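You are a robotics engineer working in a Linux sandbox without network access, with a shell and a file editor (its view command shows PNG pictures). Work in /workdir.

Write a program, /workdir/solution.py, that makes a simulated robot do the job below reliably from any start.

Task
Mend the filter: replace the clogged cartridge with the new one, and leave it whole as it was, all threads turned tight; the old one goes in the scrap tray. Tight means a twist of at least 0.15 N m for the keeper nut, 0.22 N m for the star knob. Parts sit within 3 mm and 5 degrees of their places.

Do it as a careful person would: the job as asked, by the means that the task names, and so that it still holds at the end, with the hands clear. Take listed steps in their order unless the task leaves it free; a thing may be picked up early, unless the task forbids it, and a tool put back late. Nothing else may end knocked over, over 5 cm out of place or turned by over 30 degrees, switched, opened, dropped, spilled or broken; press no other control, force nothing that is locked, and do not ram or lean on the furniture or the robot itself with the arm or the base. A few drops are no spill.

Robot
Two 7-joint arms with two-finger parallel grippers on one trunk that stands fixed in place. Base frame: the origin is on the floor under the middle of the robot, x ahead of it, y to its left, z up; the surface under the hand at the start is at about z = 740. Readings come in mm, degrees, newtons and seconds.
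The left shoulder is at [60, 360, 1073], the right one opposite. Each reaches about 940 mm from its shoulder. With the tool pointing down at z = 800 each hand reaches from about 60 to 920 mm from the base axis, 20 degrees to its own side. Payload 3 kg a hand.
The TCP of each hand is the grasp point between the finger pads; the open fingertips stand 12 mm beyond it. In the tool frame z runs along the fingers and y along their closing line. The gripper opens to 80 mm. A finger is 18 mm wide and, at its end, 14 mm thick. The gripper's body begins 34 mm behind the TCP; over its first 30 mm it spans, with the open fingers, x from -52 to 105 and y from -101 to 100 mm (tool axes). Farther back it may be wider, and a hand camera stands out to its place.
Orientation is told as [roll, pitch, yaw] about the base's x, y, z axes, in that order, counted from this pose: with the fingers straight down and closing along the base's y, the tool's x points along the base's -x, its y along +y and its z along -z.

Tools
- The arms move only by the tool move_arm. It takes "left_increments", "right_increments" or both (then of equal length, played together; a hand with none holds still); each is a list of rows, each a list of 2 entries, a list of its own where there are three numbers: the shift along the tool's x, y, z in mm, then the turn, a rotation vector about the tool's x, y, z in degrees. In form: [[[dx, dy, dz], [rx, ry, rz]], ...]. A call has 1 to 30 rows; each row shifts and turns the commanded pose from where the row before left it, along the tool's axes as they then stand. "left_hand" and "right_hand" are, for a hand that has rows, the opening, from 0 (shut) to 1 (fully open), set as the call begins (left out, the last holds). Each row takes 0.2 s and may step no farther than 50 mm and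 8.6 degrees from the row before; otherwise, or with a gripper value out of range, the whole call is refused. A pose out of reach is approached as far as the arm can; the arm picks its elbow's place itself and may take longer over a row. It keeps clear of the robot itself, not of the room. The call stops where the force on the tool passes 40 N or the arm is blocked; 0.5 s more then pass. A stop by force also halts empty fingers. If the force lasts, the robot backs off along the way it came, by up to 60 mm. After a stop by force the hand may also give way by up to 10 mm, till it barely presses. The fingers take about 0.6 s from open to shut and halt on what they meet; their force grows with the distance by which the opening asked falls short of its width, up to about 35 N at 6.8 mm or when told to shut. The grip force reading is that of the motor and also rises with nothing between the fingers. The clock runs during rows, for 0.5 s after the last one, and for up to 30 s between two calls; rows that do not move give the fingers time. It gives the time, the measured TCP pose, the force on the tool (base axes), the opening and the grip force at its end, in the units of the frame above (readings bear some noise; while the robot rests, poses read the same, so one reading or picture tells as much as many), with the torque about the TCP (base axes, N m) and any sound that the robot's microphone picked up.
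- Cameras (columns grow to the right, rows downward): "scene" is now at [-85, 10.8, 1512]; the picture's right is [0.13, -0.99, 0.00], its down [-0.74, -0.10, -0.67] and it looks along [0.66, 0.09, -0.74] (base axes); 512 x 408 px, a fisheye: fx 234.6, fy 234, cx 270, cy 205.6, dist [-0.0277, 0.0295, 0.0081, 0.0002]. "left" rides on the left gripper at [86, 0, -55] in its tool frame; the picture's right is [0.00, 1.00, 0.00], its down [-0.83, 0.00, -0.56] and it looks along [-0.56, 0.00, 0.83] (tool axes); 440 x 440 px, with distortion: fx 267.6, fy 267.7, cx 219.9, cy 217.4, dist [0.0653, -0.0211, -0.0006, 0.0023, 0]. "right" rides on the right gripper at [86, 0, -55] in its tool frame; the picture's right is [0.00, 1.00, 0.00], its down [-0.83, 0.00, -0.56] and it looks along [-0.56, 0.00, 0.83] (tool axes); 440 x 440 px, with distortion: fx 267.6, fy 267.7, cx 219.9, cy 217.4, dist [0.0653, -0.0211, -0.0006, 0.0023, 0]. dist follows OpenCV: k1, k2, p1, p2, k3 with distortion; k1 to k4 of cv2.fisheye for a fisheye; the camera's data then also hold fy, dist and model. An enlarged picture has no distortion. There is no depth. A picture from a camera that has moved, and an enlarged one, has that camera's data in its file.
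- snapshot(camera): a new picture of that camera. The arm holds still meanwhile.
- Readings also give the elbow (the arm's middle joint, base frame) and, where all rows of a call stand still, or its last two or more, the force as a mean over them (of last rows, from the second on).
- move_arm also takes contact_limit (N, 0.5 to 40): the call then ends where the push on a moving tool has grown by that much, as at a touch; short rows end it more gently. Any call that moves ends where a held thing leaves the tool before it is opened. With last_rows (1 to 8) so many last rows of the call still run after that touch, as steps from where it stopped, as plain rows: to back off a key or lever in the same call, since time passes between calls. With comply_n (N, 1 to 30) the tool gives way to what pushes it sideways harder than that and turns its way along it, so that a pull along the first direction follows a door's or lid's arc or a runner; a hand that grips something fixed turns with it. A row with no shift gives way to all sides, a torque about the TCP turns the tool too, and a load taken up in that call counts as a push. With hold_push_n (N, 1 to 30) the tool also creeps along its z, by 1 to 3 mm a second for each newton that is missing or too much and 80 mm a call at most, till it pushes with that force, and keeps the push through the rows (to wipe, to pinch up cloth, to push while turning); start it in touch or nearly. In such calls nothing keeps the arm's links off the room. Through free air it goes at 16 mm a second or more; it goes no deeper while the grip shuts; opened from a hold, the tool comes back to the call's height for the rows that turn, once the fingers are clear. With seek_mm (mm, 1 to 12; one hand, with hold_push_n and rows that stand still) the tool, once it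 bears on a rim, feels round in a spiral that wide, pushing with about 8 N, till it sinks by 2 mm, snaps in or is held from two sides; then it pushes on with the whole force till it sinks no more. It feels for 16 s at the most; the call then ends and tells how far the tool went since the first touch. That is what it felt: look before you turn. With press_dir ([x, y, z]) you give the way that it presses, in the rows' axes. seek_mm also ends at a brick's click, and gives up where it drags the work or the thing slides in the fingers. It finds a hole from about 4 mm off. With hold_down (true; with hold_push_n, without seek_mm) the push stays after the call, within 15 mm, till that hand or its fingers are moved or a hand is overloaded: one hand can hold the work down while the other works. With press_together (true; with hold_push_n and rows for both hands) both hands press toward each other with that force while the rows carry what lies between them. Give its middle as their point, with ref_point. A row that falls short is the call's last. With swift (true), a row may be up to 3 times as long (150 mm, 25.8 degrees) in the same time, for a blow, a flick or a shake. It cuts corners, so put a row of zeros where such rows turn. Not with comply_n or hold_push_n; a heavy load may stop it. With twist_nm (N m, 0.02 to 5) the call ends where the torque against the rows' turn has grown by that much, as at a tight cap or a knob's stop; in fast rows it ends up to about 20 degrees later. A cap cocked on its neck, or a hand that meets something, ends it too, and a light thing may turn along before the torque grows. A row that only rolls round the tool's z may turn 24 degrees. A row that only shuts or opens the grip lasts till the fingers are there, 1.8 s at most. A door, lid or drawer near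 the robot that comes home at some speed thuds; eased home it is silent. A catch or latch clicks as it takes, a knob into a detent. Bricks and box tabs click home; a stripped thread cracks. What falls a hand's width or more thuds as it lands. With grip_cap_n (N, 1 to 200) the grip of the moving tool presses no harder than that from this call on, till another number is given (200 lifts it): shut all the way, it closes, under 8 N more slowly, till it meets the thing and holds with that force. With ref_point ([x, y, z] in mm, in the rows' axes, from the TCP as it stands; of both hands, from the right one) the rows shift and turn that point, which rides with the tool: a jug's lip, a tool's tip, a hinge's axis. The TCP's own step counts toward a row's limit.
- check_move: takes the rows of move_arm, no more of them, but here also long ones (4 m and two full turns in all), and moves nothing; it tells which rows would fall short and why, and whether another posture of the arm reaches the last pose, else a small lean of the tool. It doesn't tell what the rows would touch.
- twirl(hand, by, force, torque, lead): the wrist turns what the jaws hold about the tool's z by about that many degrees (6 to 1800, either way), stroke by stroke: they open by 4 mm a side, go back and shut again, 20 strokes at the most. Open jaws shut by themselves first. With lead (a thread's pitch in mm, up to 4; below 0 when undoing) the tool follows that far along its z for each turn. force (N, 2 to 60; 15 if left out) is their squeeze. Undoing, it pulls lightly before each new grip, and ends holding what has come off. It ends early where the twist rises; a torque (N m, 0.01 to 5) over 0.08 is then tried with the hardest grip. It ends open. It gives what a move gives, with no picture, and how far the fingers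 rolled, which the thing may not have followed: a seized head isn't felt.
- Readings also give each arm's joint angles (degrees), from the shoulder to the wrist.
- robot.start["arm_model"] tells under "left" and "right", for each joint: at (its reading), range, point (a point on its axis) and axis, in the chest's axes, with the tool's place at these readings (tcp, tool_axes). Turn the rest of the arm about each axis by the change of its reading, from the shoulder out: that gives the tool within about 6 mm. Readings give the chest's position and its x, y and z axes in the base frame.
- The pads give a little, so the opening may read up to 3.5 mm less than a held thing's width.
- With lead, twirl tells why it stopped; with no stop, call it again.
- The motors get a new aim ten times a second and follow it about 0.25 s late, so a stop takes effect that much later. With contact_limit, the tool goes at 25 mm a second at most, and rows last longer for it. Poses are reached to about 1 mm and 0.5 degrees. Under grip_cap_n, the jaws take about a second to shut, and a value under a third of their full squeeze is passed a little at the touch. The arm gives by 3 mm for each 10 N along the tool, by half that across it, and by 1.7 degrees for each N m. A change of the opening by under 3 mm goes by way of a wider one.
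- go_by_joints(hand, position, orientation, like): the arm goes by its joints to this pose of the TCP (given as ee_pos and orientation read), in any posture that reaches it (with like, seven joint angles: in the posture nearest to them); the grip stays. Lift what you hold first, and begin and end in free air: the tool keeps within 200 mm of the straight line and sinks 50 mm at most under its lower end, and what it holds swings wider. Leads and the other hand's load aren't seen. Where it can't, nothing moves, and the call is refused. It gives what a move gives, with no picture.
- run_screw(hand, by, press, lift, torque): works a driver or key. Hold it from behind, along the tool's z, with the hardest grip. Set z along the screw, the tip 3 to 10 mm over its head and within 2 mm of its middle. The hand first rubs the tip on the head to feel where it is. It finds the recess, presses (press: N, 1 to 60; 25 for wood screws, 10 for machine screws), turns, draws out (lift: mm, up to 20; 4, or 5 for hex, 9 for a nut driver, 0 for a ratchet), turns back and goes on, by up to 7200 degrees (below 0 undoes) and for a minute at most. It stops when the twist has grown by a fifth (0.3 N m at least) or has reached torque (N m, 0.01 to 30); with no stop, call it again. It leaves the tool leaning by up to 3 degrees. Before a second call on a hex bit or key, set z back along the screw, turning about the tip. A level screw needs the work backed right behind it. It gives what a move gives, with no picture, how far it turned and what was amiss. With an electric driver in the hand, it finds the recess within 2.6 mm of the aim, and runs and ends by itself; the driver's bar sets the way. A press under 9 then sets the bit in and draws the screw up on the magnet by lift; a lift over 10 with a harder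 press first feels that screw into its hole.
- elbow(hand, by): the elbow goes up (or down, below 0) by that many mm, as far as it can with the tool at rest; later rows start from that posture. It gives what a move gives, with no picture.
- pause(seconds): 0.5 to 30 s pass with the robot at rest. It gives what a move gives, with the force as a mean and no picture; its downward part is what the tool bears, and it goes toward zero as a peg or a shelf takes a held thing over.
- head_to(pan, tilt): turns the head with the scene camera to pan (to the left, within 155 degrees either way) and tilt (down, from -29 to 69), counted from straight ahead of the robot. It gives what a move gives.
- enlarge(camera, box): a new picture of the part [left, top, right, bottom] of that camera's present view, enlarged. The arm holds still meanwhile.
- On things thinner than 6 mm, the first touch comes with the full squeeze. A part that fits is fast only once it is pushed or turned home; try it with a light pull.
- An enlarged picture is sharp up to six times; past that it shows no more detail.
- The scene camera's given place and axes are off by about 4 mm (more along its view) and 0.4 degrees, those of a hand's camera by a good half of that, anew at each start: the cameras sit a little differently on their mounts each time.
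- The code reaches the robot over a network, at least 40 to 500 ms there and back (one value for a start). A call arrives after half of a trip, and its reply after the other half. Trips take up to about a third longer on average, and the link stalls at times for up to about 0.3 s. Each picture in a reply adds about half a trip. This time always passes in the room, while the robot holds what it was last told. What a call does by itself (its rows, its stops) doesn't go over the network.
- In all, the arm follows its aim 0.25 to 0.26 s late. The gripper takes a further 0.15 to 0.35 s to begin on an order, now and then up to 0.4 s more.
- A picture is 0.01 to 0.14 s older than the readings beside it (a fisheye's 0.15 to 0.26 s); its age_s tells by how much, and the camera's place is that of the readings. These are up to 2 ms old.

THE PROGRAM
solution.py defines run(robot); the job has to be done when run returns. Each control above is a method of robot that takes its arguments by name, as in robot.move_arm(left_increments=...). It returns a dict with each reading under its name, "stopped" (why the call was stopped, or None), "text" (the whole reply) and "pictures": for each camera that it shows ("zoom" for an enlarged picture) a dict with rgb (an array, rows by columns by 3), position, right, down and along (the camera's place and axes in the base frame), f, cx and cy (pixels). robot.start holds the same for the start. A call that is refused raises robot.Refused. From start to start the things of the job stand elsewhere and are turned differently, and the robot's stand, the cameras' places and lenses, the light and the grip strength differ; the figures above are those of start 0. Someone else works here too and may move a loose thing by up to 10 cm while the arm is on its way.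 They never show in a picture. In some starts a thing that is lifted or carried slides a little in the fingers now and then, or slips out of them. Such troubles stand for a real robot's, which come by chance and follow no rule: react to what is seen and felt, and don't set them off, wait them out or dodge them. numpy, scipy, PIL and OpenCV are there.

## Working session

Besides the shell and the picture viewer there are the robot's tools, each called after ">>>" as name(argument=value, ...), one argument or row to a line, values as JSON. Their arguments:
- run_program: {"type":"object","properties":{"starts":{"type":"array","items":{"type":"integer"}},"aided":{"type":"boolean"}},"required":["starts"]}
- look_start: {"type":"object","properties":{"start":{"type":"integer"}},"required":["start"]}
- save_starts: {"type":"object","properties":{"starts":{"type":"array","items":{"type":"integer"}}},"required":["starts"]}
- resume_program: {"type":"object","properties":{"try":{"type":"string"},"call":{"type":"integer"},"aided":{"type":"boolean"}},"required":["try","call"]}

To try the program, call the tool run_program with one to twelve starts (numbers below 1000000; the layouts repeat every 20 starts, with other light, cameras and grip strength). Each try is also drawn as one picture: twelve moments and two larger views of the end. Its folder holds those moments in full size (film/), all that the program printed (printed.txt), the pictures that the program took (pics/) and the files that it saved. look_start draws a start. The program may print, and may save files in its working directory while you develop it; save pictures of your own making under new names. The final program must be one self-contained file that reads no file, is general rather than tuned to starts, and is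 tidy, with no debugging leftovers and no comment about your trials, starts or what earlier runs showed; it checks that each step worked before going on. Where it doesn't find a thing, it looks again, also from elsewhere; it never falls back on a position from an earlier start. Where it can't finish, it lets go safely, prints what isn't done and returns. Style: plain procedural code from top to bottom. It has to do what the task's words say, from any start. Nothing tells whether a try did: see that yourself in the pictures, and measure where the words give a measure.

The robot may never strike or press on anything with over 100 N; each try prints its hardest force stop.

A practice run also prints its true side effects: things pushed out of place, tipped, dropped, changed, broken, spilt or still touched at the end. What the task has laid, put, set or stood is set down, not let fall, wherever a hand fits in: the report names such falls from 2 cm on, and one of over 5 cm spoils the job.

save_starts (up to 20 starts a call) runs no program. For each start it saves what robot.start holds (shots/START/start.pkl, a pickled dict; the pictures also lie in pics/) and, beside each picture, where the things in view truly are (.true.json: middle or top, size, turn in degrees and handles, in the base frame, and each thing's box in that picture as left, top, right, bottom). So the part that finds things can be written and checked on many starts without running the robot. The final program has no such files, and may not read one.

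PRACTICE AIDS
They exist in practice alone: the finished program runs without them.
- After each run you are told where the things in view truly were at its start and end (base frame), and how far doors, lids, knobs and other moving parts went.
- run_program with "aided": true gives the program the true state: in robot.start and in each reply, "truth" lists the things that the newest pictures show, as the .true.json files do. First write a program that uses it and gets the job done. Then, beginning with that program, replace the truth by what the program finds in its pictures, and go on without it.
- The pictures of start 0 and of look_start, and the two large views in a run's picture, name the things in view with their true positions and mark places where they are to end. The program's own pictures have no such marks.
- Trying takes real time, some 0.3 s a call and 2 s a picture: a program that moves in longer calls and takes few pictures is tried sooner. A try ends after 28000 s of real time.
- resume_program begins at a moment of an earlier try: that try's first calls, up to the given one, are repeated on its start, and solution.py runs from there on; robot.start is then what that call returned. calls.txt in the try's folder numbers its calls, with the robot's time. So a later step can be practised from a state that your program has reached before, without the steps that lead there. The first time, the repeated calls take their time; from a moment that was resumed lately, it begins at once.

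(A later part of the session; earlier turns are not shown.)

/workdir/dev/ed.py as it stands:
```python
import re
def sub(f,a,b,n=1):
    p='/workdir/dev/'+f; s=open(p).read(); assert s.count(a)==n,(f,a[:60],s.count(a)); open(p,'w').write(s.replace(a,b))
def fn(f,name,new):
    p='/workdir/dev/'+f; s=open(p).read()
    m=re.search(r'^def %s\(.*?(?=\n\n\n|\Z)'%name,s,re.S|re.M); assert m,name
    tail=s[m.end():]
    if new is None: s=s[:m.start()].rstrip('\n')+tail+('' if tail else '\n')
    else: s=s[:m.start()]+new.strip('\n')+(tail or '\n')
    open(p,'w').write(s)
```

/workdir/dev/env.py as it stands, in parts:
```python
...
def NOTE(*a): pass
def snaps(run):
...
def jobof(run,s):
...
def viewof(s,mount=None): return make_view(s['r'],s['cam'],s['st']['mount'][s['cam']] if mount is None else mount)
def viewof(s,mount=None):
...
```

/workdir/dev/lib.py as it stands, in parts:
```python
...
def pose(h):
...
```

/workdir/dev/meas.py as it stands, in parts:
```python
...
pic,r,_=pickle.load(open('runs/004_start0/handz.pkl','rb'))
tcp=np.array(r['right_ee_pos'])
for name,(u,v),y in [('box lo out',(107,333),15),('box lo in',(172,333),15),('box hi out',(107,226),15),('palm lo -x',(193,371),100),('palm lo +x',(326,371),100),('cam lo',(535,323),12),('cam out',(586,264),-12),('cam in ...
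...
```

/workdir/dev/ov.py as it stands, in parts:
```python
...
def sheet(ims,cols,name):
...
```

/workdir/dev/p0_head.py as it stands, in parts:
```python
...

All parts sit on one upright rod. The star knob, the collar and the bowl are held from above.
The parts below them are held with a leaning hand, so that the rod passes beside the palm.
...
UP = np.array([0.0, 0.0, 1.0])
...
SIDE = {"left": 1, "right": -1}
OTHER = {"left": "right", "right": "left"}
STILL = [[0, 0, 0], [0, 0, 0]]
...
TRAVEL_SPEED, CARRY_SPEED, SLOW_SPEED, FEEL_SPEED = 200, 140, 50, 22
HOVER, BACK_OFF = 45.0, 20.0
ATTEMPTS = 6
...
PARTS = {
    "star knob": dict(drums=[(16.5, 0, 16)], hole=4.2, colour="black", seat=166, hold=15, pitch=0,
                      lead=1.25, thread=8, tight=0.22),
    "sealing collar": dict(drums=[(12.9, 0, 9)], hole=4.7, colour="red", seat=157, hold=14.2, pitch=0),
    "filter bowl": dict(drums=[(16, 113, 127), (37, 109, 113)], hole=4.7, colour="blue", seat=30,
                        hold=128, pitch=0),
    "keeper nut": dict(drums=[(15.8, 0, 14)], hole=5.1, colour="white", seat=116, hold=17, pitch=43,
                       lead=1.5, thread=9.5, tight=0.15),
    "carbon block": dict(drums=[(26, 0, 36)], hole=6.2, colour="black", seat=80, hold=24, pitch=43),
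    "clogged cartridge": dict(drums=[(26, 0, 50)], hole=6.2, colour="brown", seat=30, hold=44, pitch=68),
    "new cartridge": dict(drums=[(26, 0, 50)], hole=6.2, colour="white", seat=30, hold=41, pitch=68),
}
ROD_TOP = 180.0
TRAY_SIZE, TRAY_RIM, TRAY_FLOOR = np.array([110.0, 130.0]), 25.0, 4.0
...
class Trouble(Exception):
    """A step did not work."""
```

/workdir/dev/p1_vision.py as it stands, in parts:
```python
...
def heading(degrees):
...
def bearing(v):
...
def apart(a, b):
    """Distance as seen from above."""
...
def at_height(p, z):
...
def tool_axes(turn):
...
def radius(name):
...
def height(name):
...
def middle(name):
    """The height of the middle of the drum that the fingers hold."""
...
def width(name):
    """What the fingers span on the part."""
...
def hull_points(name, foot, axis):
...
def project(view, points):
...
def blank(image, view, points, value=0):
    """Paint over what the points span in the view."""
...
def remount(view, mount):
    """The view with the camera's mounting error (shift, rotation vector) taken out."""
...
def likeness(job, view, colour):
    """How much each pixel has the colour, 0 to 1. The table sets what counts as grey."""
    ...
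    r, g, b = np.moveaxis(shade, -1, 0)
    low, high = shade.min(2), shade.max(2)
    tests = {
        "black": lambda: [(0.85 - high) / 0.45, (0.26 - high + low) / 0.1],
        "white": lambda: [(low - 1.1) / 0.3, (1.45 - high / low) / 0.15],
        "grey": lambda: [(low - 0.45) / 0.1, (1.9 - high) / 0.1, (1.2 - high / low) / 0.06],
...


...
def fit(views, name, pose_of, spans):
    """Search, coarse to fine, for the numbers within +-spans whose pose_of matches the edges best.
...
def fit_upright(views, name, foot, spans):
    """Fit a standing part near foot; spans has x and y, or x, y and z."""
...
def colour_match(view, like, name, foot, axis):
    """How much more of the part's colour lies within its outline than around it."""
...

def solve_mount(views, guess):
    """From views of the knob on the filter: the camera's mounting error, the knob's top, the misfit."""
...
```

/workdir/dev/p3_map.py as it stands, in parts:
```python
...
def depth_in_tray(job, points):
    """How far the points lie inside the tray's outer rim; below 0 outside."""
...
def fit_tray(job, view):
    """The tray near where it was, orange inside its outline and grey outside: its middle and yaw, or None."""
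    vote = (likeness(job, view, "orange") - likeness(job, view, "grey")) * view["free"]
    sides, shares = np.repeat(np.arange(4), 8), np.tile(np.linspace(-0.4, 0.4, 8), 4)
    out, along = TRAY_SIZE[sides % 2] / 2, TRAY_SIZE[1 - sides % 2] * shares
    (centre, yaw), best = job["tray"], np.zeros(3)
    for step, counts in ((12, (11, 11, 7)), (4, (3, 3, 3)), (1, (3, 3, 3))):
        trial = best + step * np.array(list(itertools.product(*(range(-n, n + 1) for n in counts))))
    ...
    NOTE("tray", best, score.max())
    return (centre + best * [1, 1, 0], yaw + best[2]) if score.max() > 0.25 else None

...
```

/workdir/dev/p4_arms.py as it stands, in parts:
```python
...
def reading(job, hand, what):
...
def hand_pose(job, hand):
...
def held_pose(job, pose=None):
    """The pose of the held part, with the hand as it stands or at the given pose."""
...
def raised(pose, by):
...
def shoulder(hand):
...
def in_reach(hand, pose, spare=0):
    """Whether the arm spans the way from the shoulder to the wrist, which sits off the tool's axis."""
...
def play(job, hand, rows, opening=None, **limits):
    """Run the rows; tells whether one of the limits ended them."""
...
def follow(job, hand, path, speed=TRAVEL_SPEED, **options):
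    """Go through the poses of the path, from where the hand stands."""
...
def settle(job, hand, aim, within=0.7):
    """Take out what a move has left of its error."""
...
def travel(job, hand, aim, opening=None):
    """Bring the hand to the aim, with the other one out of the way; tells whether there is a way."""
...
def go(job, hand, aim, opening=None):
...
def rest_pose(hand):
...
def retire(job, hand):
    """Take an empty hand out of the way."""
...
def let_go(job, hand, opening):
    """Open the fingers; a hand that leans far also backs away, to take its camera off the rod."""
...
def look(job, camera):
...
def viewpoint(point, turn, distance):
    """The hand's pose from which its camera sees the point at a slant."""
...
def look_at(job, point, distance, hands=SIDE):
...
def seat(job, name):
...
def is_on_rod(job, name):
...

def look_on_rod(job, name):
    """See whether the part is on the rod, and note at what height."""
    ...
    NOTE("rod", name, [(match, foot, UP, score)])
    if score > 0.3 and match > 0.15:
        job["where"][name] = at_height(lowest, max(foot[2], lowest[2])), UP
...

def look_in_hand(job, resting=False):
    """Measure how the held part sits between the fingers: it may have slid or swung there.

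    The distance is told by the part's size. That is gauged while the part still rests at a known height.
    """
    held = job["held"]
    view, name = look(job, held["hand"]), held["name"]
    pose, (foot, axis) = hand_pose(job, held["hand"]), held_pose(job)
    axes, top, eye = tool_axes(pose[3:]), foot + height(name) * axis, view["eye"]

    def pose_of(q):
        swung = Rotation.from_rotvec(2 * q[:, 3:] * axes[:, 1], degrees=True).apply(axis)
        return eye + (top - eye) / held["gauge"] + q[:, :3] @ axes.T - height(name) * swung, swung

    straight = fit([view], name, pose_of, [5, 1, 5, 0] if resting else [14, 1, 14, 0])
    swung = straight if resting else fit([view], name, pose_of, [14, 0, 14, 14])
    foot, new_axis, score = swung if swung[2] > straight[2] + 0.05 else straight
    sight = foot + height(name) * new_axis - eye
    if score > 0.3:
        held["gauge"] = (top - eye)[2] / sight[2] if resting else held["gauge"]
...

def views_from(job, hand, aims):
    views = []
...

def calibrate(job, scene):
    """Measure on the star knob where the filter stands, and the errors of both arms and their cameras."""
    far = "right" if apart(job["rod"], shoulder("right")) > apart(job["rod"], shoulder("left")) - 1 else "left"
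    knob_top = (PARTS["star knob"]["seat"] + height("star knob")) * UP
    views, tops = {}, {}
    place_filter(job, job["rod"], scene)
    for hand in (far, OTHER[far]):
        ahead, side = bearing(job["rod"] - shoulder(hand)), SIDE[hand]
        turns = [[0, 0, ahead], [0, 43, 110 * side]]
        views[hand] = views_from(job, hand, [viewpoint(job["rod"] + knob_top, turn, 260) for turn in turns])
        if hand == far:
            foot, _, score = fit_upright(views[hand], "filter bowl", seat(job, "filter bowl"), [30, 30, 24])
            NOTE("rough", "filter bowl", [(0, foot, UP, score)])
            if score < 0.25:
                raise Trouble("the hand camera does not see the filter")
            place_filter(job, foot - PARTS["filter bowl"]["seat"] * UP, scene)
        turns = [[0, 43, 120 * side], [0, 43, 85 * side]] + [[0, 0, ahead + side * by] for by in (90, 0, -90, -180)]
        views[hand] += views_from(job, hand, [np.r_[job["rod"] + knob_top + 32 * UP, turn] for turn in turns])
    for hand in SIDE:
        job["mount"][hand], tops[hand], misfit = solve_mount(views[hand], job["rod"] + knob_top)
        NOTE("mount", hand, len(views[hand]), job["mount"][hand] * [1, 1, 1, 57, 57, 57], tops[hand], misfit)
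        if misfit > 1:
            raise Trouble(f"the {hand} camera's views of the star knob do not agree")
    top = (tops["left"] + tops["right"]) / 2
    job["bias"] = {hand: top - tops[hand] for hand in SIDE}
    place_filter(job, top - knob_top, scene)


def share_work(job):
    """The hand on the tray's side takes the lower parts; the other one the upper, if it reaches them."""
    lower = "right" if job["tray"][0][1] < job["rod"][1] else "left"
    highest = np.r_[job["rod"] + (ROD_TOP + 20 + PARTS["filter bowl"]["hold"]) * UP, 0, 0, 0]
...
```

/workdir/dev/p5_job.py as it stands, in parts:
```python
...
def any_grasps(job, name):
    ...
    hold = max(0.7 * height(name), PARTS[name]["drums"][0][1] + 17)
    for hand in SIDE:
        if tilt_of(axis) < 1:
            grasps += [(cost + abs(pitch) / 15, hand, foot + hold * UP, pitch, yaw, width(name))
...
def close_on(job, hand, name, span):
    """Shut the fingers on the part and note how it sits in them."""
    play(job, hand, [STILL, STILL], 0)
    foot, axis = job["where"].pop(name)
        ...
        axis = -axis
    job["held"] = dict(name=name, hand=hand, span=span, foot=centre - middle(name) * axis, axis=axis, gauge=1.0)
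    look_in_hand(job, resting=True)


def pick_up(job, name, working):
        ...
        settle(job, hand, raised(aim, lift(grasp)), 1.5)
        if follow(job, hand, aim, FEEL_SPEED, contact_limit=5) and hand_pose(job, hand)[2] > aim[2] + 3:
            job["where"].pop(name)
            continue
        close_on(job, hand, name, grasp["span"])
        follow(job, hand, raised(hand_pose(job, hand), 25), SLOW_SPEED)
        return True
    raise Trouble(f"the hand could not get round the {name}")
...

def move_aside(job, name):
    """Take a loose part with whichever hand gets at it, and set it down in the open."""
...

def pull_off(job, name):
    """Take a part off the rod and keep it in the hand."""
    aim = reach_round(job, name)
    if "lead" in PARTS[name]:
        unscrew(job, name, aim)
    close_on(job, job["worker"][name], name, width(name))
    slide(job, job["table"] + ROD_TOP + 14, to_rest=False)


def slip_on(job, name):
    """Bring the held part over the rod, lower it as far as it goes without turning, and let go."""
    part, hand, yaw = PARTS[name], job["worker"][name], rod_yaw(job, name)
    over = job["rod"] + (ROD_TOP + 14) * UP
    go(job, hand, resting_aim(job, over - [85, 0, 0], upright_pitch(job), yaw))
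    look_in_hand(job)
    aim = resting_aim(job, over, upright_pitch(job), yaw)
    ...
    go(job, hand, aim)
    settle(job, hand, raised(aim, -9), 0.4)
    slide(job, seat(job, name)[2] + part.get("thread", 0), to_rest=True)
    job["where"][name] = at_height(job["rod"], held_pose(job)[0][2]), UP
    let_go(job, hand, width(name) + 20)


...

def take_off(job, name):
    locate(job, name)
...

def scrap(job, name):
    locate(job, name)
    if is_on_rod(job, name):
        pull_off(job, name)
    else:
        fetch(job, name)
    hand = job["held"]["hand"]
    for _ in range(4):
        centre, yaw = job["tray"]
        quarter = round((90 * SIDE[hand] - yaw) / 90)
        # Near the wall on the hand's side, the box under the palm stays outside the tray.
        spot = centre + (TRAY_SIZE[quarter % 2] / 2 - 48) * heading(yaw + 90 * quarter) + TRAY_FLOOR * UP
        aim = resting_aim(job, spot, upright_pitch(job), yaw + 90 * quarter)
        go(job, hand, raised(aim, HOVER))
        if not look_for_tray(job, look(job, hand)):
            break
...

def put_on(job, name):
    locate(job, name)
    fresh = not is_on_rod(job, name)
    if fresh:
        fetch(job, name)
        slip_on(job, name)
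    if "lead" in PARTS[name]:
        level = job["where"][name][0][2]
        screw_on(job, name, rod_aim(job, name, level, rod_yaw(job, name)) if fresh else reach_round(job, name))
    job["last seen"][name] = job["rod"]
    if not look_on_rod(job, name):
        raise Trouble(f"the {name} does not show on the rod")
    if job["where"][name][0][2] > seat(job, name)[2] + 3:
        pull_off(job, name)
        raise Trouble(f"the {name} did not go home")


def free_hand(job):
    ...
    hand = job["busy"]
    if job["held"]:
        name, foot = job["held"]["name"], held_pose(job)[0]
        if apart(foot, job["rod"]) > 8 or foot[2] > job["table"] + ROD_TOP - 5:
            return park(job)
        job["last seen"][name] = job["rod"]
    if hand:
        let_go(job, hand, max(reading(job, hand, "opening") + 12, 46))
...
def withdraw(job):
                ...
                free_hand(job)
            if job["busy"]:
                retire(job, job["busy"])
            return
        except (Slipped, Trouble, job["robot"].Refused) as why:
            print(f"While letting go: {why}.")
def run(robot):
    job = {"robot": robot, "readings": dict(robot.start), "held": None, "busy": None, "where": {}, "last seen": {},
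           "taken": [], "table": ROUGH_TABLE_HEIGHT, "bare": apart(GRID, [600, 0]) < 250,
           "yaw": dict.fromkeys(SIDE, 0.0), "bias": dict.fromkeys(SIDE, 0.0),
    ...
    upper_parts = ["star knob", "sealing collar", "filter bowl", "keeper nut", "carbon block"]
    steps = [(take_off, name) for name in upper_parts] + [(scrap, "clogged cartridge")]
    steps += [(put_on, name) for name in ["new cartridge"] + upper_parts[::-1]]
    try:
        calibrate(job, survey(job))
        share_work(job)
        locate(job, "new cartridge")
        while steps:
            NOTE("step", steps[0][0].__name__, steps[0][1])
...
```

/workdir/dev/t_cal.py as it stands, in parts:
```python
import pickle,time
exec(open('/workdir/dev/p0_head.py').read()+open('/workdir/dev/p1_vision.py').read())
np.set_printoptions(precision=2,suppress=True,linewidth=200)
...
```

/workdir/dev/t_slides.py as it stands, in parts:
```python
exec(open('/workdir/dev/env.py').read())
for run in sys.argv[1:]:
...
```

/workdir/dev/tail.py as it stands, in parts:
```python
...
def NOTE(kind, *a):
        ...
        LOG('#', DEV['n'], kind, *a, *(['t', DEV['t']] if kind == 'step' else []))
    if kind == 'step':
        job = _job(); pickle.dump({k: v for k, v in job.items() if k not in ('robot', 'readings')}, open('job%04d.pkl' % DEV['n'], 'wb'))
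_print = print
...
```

```bash
cd /workdir && cat > /tmp/e.py <<'E'
exec(open('/workdir/dev/ed.py').read())
fn('p4_arms.py','look_in_hand','''
def look_in_hand(job, resting=False):
    """Measure how the held part sits between the fingers: it may have slid there.

    The picture gives the line of sight to its top. On that line a resting part is at its known height,
    and one that hangs has slid down rather than sideways.
    """
    held = job["held"]
    view, name = look(job, held["hand"]), held["name"]
    pose, (foot, axis) = hand_pose(job, held["hand"]), held_pose(job)
    axes, eye = tool_axes(pose[3:]), view["eye"] - height(name) * axis
    seen, _, score = fit([view], name, lambda q: (foot + q @ axes.T, np.tile(axis, (len(q), 1))), [12, 1.5, 12])
    sight, eye = seen - eye, eye - axes @ job["sighting"].get(PARTS[name]["seat"], np.zeros(3))
    weights = [sight * [1, 1, firmness] for firmness in ((25,) if resting else (25, 0.05))]
    foot = min((eye + sight * ((foot - eye) @ w) / (sight @ w) for w in weights), key=lambda point: point[2])
    NOTE("hand", name, [(0, *held_pose(job), 0), (0, foot, axis, score)])
    if score > 0.3:
        held["foot"] = (foot - pose[:3]) @ axes * [1, abs(held["axis"][1]) > 0.7, 1]
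''')
fn('p4_arms.py','look_for_tray','''
def find_tray(job):
    """Note where the tray stands, from a view of the whole of it."""
    for distance in (300, 380, 460):
        view = look_at(job, job["tray"][0], distance, [job["busy"]] if job["held"] else SIDE)
        score, *tray = fit_tray(job, view) if view else [0]
        if score > 0.3:
            job["tray"] = tuple(tray)
            return
    raise Trouble("the scrap tray is not to be found")
''')
sub('p3_map.py','''    """The tray near where it was, orange inside its outline and grey outside: its middle and yaw, or None."""
    vote = (likeness(job, view, "orange") - likeness(job, view, "grey")) * view["free"]
''','''    """The tray near where it was, orange inside its outline and grey outside: (score, middle, yaw)."""
    vote = (likeness(job, view, "orange") - likeness(job, view, "grey")) * view["free"]
    if job["held"]:
        blank(vote, view, hull_points(job["held"]["name"], *held_pose(job)))
''')
sub('p3_map.py','(12, (11, 11, 7))','(12, (11, 11, 3))')
sub('p3_map.py','return (centre + best * [1, 1, 0], yaw + best[2]) if score.max() > 0.25 else None','return score.max(), centre + best * [1, 1, 0], yaw + best[2]')
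fn('p5_job.py','scrap','''
def scrap(job, name):
    locate(job, name)
    if is_on_rod(job, name):
        pull_off(job, name)
    elif not is_in_tray(job, name):
        fetch(job, name)
    if job["held"]:
        set_down(job, hover_over_tray(job))
    find_tray(job)
    if not is_in_tray(job, name):
        raise Trouble(f"the {name} is not in the tray")
''')
sub('p5_job.py','''def move_aside(job''','''def hover_over_tray(job):
    """Bring the held part over the tray and see that this is still there; gives the way to set it down."""
    hand = job["held"]["hand"]
    for _ in range(4):
        centre, yaw = job["tray"]
        # Near the wall on the hand's side, the box under the palm stays outside the tray.
        spot = centre + 17 * heading(yaw + 90 * SIDE[hand]) + TRAY_FLOOR * UP
        aim = resting_aim(job, spot, upright_pitch(job), yaw + 90 * SIDE[hand])
        go(job, hand, raised(aim, HOVER))
        score, seen_centre, seen_yaw = fit_tray(job, look(job, hand))
        if score > 0.15 and apart(seen_centre, centre) < 10 and abs(seen_yaw - yaw) < 12:
            return dict(hand=hand, aim=aim, spot=spot + seen_centre - centre, opening=job["held"]["span"] + 16)
        find_tray(job)
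    raise Trouble("the hand did not get over the scrap tray")


def move_aside(job''')
sub('p4_arms.py','''def look_on_rod(job''','''def is_in_tray(job, name):
    foot, axis = job["where"][name]
    return depth_in_tray(job, foot + middle(name) * axis) > radius(name) - 5


def look_on_rod(job''')
sub('p5_job.py',''', axis=axis, gauge=1.0)
    look_in_hand(job, resting=True)
''',''', axis=axis)
''')
sub('p5_job.py','''        close_on(job, hand, name, grasp["span"])
''','''        close_on(job, hand, name, grasp["span"])
        look_in_hand(job, resting=True)
''')
sub('p5_job.py','''    """Shut the fingers on the part and note how it sits in them."""
''','''    """Shut the fingers on the part, with their tips off what lies below, and note how it sits in them."""
    if reading(job, hand, "ft_force")[2] > 2:
        follow(job, hand, raised(hand_pose(job, hand), 1.5), FEEL_SPEED)
''')
sub('p5_job.py','''        if follow(job, hand, aim, FEEL_SPEED, contact_limit=5) and hand_pose(job, hand)[2] > aim[2] + 3:
            job["where"].pop(name)
            continue
''','''        if follow(job, hand, aim, FEEL_SPEED, contact_limit=5):
            if hand_pose(job, hand)[2] > aim[2] + 3:
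                job["where"].pop(name)
                continue
            aim[2] = hand_pose(job, hand)[2] + 1.5
        settle(job, hand, aim, 1)
''')
fn('p5_job.py','slide','''
def slide(job, level, lowering):
    """Move the held part along the rod, easing it past what it catches on. Tells whether its foot got to the level."""
    hand, name = job["held"]["hand"], job["held"]["name"]
    yaw, way = hand_pose(job, hand)[5], -1 if lowering else 1
    nudges = [np.zeros(3)] * 2 + [r * heading(yaw + a) for r in (1.2, 2.4) for a in (0, 180, 90, 270, 45, 225, 135, 315)]

    def aim_at(z):
        return resting_aim(job, at_height(job["rod"], z) + nudge, upright_pitch(job), yaw)

    for count, nudge in enumerate(nudges if lowering else nudges[:6]):
        if count:
            back = held_pose(job)[0][2] - 3 * way
            follow(job, hand, aim_at(back), FEEL_SPEED)
            settle(job, hand, aim_at(back))
        start, end = held_pose(job)[0][2], level - 5 * lowering
        for z in np.linspace(start, end, int(abs(end - start) / 45) + 2)[1:]:
            if follow(job, hand, aim_at(z), FEEL_SPEED, contact_limit=6 if lowering else 14):
                break
        short = way * (level - held_pose(job)[0][2])
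        NOTE("slide", count, held_pose(job)[0] - at_height(job["rod"], level))
        # A leaning hand's camera looks straight down on the part, and cannot see that it hangs lower.
        if short < (10 if lowering and count >= 5 and PARTS[name]["pitch"] else 2.5):
            return True
        if count == 0 and lowering:
            look_in_hand(job)
    return False


def lift_off(job):
    """Draw the held part off the rod, if it is on it; tells whether it is free."""
    foot, clear = held_pose(job)[0], job["table"] + ROD_TOP + OVER_ROD
    return apart(foot, job["rod"]) > 10 or foot[2] > clear or slide(job, clear, lowering=False)


def feel_level(job, name):
    """With the open fingers round a part on the rod: touch its top on both sides of the rod, and note its level."""
    hand, pitch = job["worker"][name], PARTS[name]["pitch"]
    level, yaw = job["where"].pop(name)[0][2], hand_pose(job, hand)[5]
    job["last seen"][name] = job["rod"]
    reach = height(name) + 12 * np.cos(np.radians(pitch)) + 9 * np.sin(np.radians(pitch))
    over, under = (np.r_[at_height(job["rod"], z + reach), 0, pitch, yaw] for z in (level + 10, seat(job, name)[2] - 6))
    follow(job, hand, over, SLOW_SPEED)
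    play(job, hand, [STILL], 17)
    touched = follow(job, hand, under, FEEL_SPEED, contact_limit=3)
    level = hand_pose(job, hand)[2] - reach
    NOTE("level", name, touched, level - seat(job, name)[2])
    follow(job, hand, over, SLOW_SPEED)
    let_go(job, hand, width(name) + 22)
    if not touched:
        raise Trouble(f"the {name} is not to be felt on the rod")
    job["where"][name] = at_height(job["rod"], level), UP
    return level - seat(job, name)[2]
''')
fn('p5_job.py','pull_off','''
def pull_off(job, name):
    """Take a part off the rod and keep it in the hand. Note how it looks while the rod still centres it."""
    aim = reach_round(job, name)
    if "lead" in PARTS[name]:
        unscrew(job, name, aim)
    close_on(job, job["worker"][name], name, width(name))
    if PARTS[name]["seat"] not in job["sighting"]:
        centred = job["held"]["foot"]
        look_in_hand(job, resting=True)
        job["sighting"][PARTS[name]["seat"]] = np.clip(job["held"]["foot"] - centred, -2, 2)
        job["held"]["foot"] = centred
    if not lift_off(job):
        raise Trouble(f"the {name} is caught on the rod")
''')
sub('p5_job.py','''    slide(job, seat(job, name)[2] + part.get("thread", 0), to_rest=True)
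    job["where"][name] = at_height(job["rod"], held_pose(job)[0][2]), UP
    let_go(job, hand, width(name) + 20)
''','''    if not slide(job, seat(job, name)[2] + part.get("thread", 0), lowering=True):
        raise Trouble(f"the {name} does not go down the rod")
    job["where"][name], job["held"] = (at_height(job["rod"], held_pose(job)[0][2]), UP), None
    play(job, hand, [STILL, STILL], width(name) + 20)
''')
sub('p5_job.py','(ROD_TOP + 14) * UP','(ROD_TOP + OVER_ROD) * UP')
sub('p5_job.py','settle(job, hand, raised(aim, -9), 0.4)','settle(job, hand, raised(aim, 8 - OVER_ROD), 0.4)')
sub('p0_head.py','HOVER, BACK_OFF = 45.0, 20.0','HOVER, OVER_ROD, BACK_OFF = 45.0, 18.0, 20.0')
fn('p5_job.py','put_on','''
def put_on(job, name):
    locate(job, name)
    if is_on_rod(job, name):
        reach_round(job, name)
    else:
        fetch(job, name)
        slip_on(job, name)
    proud = feel_level(job, name)
    if "lead" in PARTS[name] and proud < PARTS[name]["thread"] + 3:
        screw_on(job, name, reach_round(job, name))
        proud = feel_level(job, name)
    if proud > 2.8:
        pull_off(job, name)
        raise Trouble(f"the {name} did not go home")
''')
sub('p5_job.py','''    if job["held"]:
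        name, foot = job["held"]["name"], held_pose(job)[0]
        if apart(foot, job["rod"]) > 8 or foot[2] > job["table"] + ROD_TOP - 5:
            return park(job)
        job["last seen"][name] = job["rod"]
''','''    if job["held"]:
        if lift_off(job):
            return park(job)
        job["last seen"][job["held"]["name"]] = job["rod"]
''')
sub('p5_job.py','''"taken": [],''','''"taken": [], "sighting": {},''')
E
python3 /tmp/e.py; python3 dev/build.py dev; cat > /tmp/a.py <<'E'
exec(open('/workdir/dev/env.py').read())
order=['new cartridge','carbon block','keeper nut','filter bowl','sealing collar','star knob']; ims=[]
for st in (0,3,5,7,8,11,13,19):
    run=f'016_start{st}'; S=snaps(run); F=at_height(S[0]['truth']['star knob']['centre'],740)
    V=[viewof(s) for s in S[1:3] if s['n']<12 and s['r']['right_ee_pos'][2]>1000]; rod=S[1]['st']['rod']
    f,_,sc=fit_upright(V,'filter bowl',rod+30*UP,[30,30,24]); print(st,'scene',rod-F,'rough',len(V),f-30*UP-F,round(sc,2))
    out=''
    for s in S:
        if 'look_on_rod' not in s['who'] or 'locate' in s['who']: continue
        j=jobof(run,s); v=viewof(s); k=min(i for i,n in enumerate(order) if n not in j['where'])
        for name in order[k:k+2]:
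            lowest, highest = seat(j, name), j["rod"] + (ROD_TOP - 3 - PARTS[name]["drums"][-1][1]) * UP
            foot, _, score = fit([v], name, lambda q: ((lowest + highest) / 2 + q * UP, np.tile(UP, (len(q), 1))),[(highest[2] - lowest[2]) / 2 + 4])
            foot, _, score = fit_upright([v], name, foot, [1, 1, 1])
            m=colour_match(v, likeness(j, v, PARTS[name]["colour"]), name, foot, UP)
            out+=('%s %.2f/%.2f/%.0f ' if name==order[k] else '(no %s %.2f/%.2f/%.0f) ')%(name.split()[1][:4],score,m,foot[2]-lowest[2])
        if k==0 and st in(3,19): ims+=[v['rgb'].astype(np.uint8),np.dstack([likeness(j,v,'white')*255]*3).astype(np.uint8)]
    print('    ',out.replace('0.','.'))
sheet(ims,4,'a')
E
python3 /tmp/a.py
```

```text
1463 lines
0 scene [5. 2. 0.] rough 2 [ 1.31  1.57 -1.42] 0.56
     cart .65/.42/2 (no bloc .21/-.14/-5) bloc .53/.70/4 (no nut .28/.03/3) nut .66/.38/1 (no bowl .15/-.00/23) bowl .62/.90/1 (no coll .21/.00/9) coll .58/.56/1 (no knob .25/.00/-4) knob .49/.76/-1 
3 scene [-5.27  8.27  0.  ] rough 2 [ 2.42  2.28 -4.56] 0.53
     cart .63/.07/0 (no bloc .19/-.20/-5) 
5 scene [7. 2. 0.] rough 2 [ 2.17  2.14 -5.55] 0.54
     cart .64/.06/2 (no bloc .19/-.15/-3) 
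7 scene [1. 2. 0.] rough 2 [-1.27 -0.55  3.83] 0.5
     cart .67/.08/2 (no bloc .21/-.16/-3) cart .69/.64/1 (no bloc .21/-.15/-3) bloc .58/.81/-0 (no nut .21/.02/-0) nut .64/.52/-0 (no bowl .13/-.05/4) bowl .59/.73/-1 (no coll .20/.00/8) coll .62/.57/3 (no knob .24/-.01/-3) knob .55/.84/-1 
8 scene [-5.67  5.47  0.  ] rough 2 [ 1.28  2.21 -4.11] 0.52
     cart .65/.38/2 (no bloc .21/-.08/2) bloc .65/.71/3 (no nut .30/.04/3) nut .57/.29/3 (no bowl .14/-.05/4) nut .54/.30/4 (no bowl .14/-.05/3) nut .54/.28/4 (no bowl .13/-.01/18) bowl .57/.82/1 (no coll .19/.00/8) coll .54/.58/2 (no knob .26/-.01/-4) knob .52/.71/0 
11 scene [-10.09   4.73   0.  ] rough 1 [-1.84 -1.82  3.84] 0.54
     
13 scene [-7.4  -3.73  0.  ] rough 2 [-0.89 -0.91  5.94] 0.52
     
19 scene [1.67 5.67 0.  ] rough 2 [-0.89  2.26  3.83] 0.5
     cart .61/.02/2 (no bloc .22/-.18/-3) cart .70/.56/2 (no bloc .35/-.07/98) bloc .56/.73/2 (no nut .26/.02/1) nut .66/.25/2 (no bowl .13/-.05/5) bowl .62/.88/1 (no coll .22/.00/7) coll .54/.55/1 (no knob .30/.01/-4) knob .50/.73/-0 
```

View /workdir/pics/a.png

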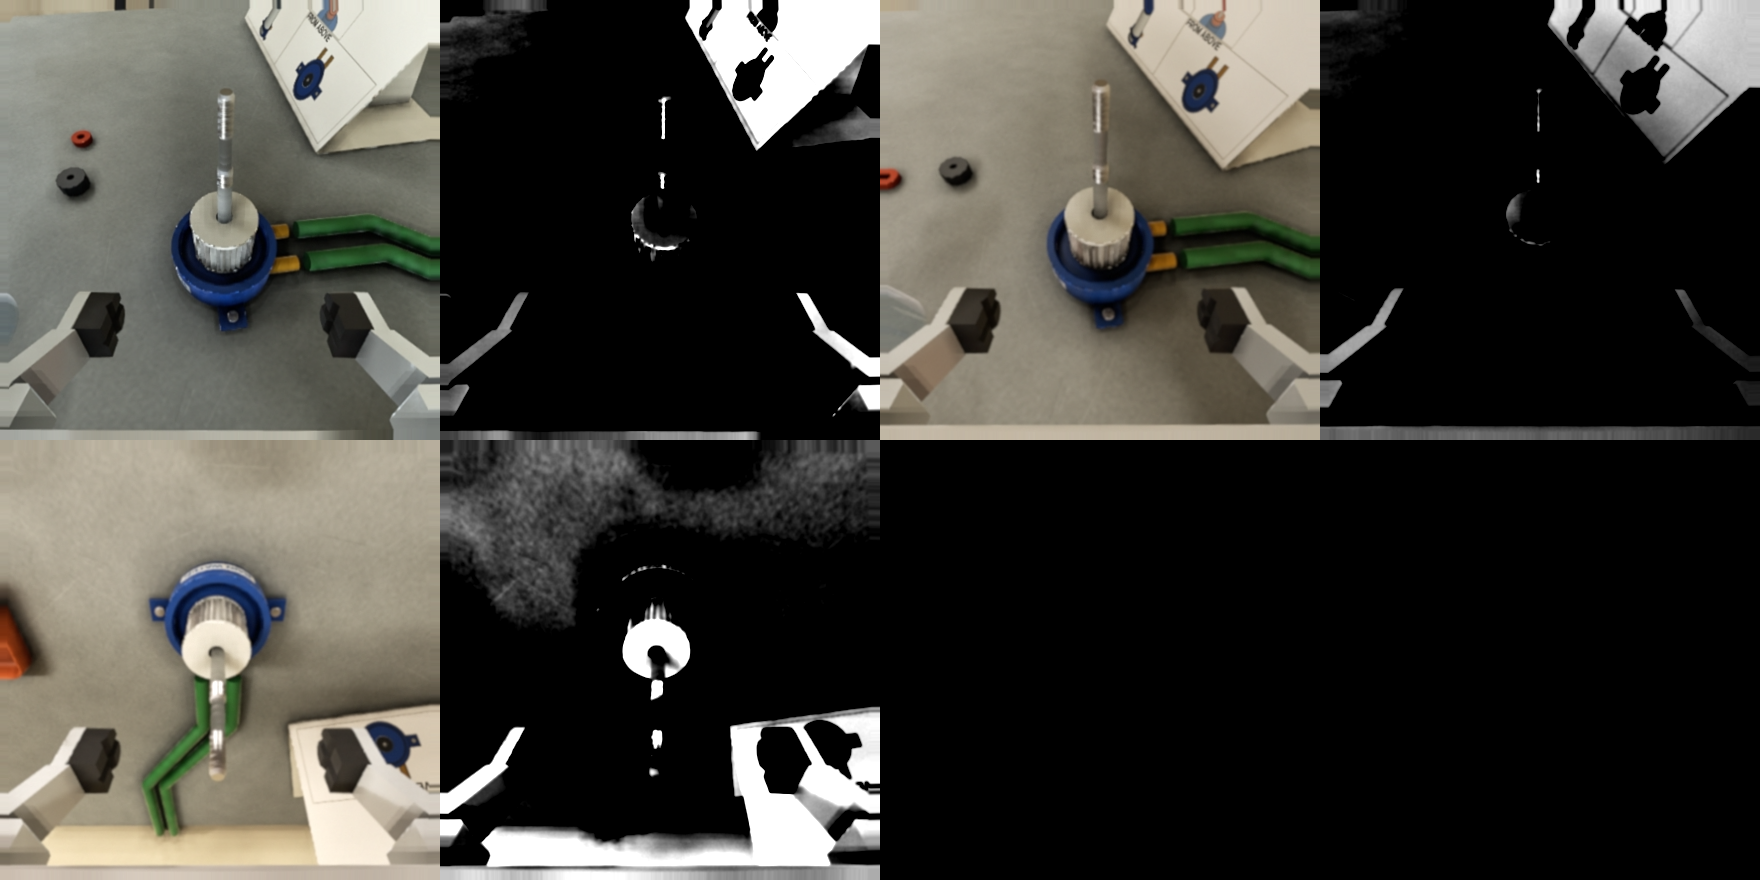

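```bash
cd /workdir && cat > /tmp/e.py <<'E'
exec(open('/workdir/dev/ed.py').read())
sub('p4_arms.py','if score > 0.3 and match > 0.15:','if score + 0.3 * match > 0.47:')
sub('p1_vision.py','''    low, high = shade.min(2), shade.max(2)
''','''    low, high = shade.min(2), shade.max(2)
    nearby = cv2.medianBlur((np.clip(low[::4, ::4], 0.6, 1) * 250).astype(np.uint8), 41) / 250
    light = cv2.resize(nearby, low.shape[::-1])
''')
sub('p1_vision.py','[(low - 1.1) / 0.3, (1.45','[(low / light - 1.12) / 0.3, (1.45')
fn('p1_vision.py','solve_mount','''
def solve_mount(views, guess, doubt):
    """From views of the knob on the filter: the camera's mounting error, the knob's top, the misfit."""
    mount, top, rise = np.zeros(6), guess, height("star knob") * UP
    for spans in ([12, 12, 9], [2, 2], [1, 1]):
        fits = [fit_upright([remount(v, mount)], "star knob", top - rise, spans) for v in views]
        marks = [(v, project(remount(v, mount), foot + rise)) for v, (foot, _, score) in zip(views, fits) if score > 0.35]
        if len(marks) < max(3, len(views) - 2):
            return mount, top, np.inf

        def misses(x):
            pixels = [project(remount(v, x[:6]), x[6:]) - mark for v, mark in marks]
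            return np.r_[np.ravel(pixels) / 0.6, x[:3] / 2.5, x[3:6] / 0.005, (x[6:] - guess) / doubt]

        best = least_squares(misses, np.r_[mount, top], loss="soft_l1", x_scale=[1] * 3 + [0.005] * 3 + [1] * 3)
        mount, top = best.x[:6], best.x[6:]
    return mount, top, 0.6 * np.mean(abs(best.fun[:-9]))
''')
fn('p4_arms.py','views_from','''
def views_from(job, hand, aims, count):
    """Views from the first few of the aims that the hand gets to."""
    views = (look(job, hand) for aim in aims if in_reach(hand, aim, 5) and travel(job, hand, aim))
    return list(itertools.islice(views, count))
''')
fn('p4_arms.py','calibrate','''
def calibrate(job, scene):
    """Measure on the star knob where the filter stands, and the errors of both arms and their cameras."""
    far = "right" if apart(job["rod"], shoulder("right")) > apart(job["rod"], shoulder("left")) - 20 else "left"
    knob_top = (PARTS["star knob"]["seat"] + height("star knob")) * UP
    views, tops = {}, {}
    place_filter(job, job["rod"], scene)
    for hand in (far, OTHER[far]):
        ahead, side = bearing(job["rod"] - shoulder(hand)), SIDE[hand]
        turns = [[0, 0, ahead]] + [[0, 43, yaw * side] for yaw in (110, 75, 135)]
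        views[hand] = views_from(job, hand, [viewpoint(job["rod"] + knob_top, turn, 260) for turn in turns], 2)
        if hand == far:
            foot, _, score = fit_upright(views[hand] or [scene], "filter bowl", seat(job, "filter bowl"), [30, 30, 15])
            NOTE("rough", "filter bowl", [(0, foot, UP, score)])
            if score < 0.25 or not views[hand]:
                raise Trouble(f"the {hand} hand does not get to see the filter")
            place_filter(job, foot - PARTS["filter bowl"]["seat"] * UP, scene)
        turns = [[0, 43, 125 * side], [0, 43, 70 * side]] + [[0, 0, ahead + side * by] for by in (90, 0, -90, -180)]
        turns += [[0, pitch, yaw * side] for pitch, yaw in ((25, 100), (60, 100), (30, 135), (43, 90))]
        views[hand] += views_from(job, hand, [np.r_[job["rod"] + knob_top + 32 * UP, turn] for turn in turns], 6)
    top, doubt = job["rod"] + knob_top, 10
    for hand in (OTHER[far], far):
        mount, top, misfit = solve_mount(views[hand], top, doubt)
        NOTE("mount", hand, len(views[hand]), mount * [1, 1, 1, 57, 57, 57], top, misfit)
        if misfit > 1.2:
            raise Trouble(f"the {hand} camera's views of the star knob do not agree")
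        job["mount"][hand], tops[hand], doubt = mount, top, 1
    top = (tops["left"] + tops["right"]) / 2
    job["bias"] = {hand: top - tops[hand] for hand in SIDE}
    place_filter(job, top - knob_top, scene)
''')
sub('p4_arms.py','''    for hand in SIDE:
        follow(job, hand, rest_pose(hand), opening''','''    if job["busy"]:
        retire(job, job["busy"])
    for hand in SIDE:
        follow(job, hand, rest_pose(hand), opening''')
sub('p5_job.py','''def take_off(job, name):''','''def measure(job, _):
    calibrate(job, survey(job))
    share_work(job)


def take_off(job, name):''')
sub('p5_job.py','''    steps = [(take_off, name)''','''    steps = [(measure, "filter"), (locate, "new cartridge")]
    steps += [(take_off, name)''')
sub('p5_job.py','''        calibrate(job, survey(job))
        share_work(job)
        locate(job, "new cartridge")
''','')
sub('tail.py',"if kind == 'step':\n","if kind == 'step' and DEV['n']:\n")
E
python3 /tmp/e.py; python3 dev/build.py dev; cat > /tmp/a.py <<'E'
exec(open('/workdir/dev/env.py').read())
for st in (0,3,5,7,8,11,13,19):
    run=f'016_start{st}'; S=[s for s in snaps(run)[:18] if 'calibrate' in s['who']]; F=np.array(S[0]['truth']['star knob']['centre'])+8*UP
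    top,d=F+[2,2,-6],10
    for h in SIDE:
        V=[viewof(s) for s in S if s['cam']==h]; m,top,e=solve_mount(V,top,d); d=1
        print(st,h,len(V),m*[1,1,1,57,57,57],top-F,round(e,2))
E
python3 /tmp/a.py
```

```text
1471 lines
0 left 8 [-1.77  0.02 -3.48 -0.08  0.03 -0.09] [-0.27 -1.    0.39] 0.17
0 right 8 [-1.    0.04 -6.54 -0.28  0.02  0.31] [0.05 0.15 0.9 ] 0.29
3 left 8 [-2.35 -0.96 -0.74 -0.13  0.17  0.48] [-0.68 -0.52 -0.39] 0.33
3 right 8 [-0.72 -1.2  -3.48 -0.19 -0.1  -0.02] [ 0.02 -0.1  -0.13] 0.4
5 left 8 [-2.93  1.1   3.39 -0.29  0.14  0.04] [ 1.01 -0.02  0.54] 0.25
5 right 8 [-1.23 -0.72 -7.57 -0.16  0.02  0.17] [-0.    0.26  0.85] 0.45
7 left 8 [ 0.39  0.71 -1.39 -0.1   0.18 -0.02] [0.64 0.34 0.03] 0.3
7 right 4 [-0.23 -0.08 -0.19 -0.03  0.13  0.13] [-0.57  0.22 -0.68] 0.27
8 left 8 [ 0.08 -2.15  1.   -0.21 -0.05  0.1 ] [ 0.86 -0.31  0.69] 0.37
8 right 8 [-1.2  -0.7  -7.58 -0.27  0.02 -0.03] [-0.25  0.38  1.62] 0.31
11 left 8 [ 0.42 -3.15  1.   -0.09  0.03 -0.28] [-1.07 -0.11 -0.9 ] 0.32
11 right 3 [ 1.53 -1.44  2.8   0.01 -0.04 -0.17] [-0.    0.16 -0.63] 0.21
13 left 8 [-0.37  1.79  2.47 -0.44  0.05 -0.06] [ 0.39 -1.14 -0.61] 0.3
13 right 8 [-0.15 -1.94  3.7  -0.35  0.08  0.07] [-0.2   0.04  0.64] 0.37
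19 left 8 [ 0.06 -1.67  3.4  -0.23  0.03  0.11] [0.08 1.24 0.17] 0.21
19 right 8 [ 0.35  0.41 -2.85 -0.32  0.11  0.12] [-0.26 -0.09  0.18] 0.43
```

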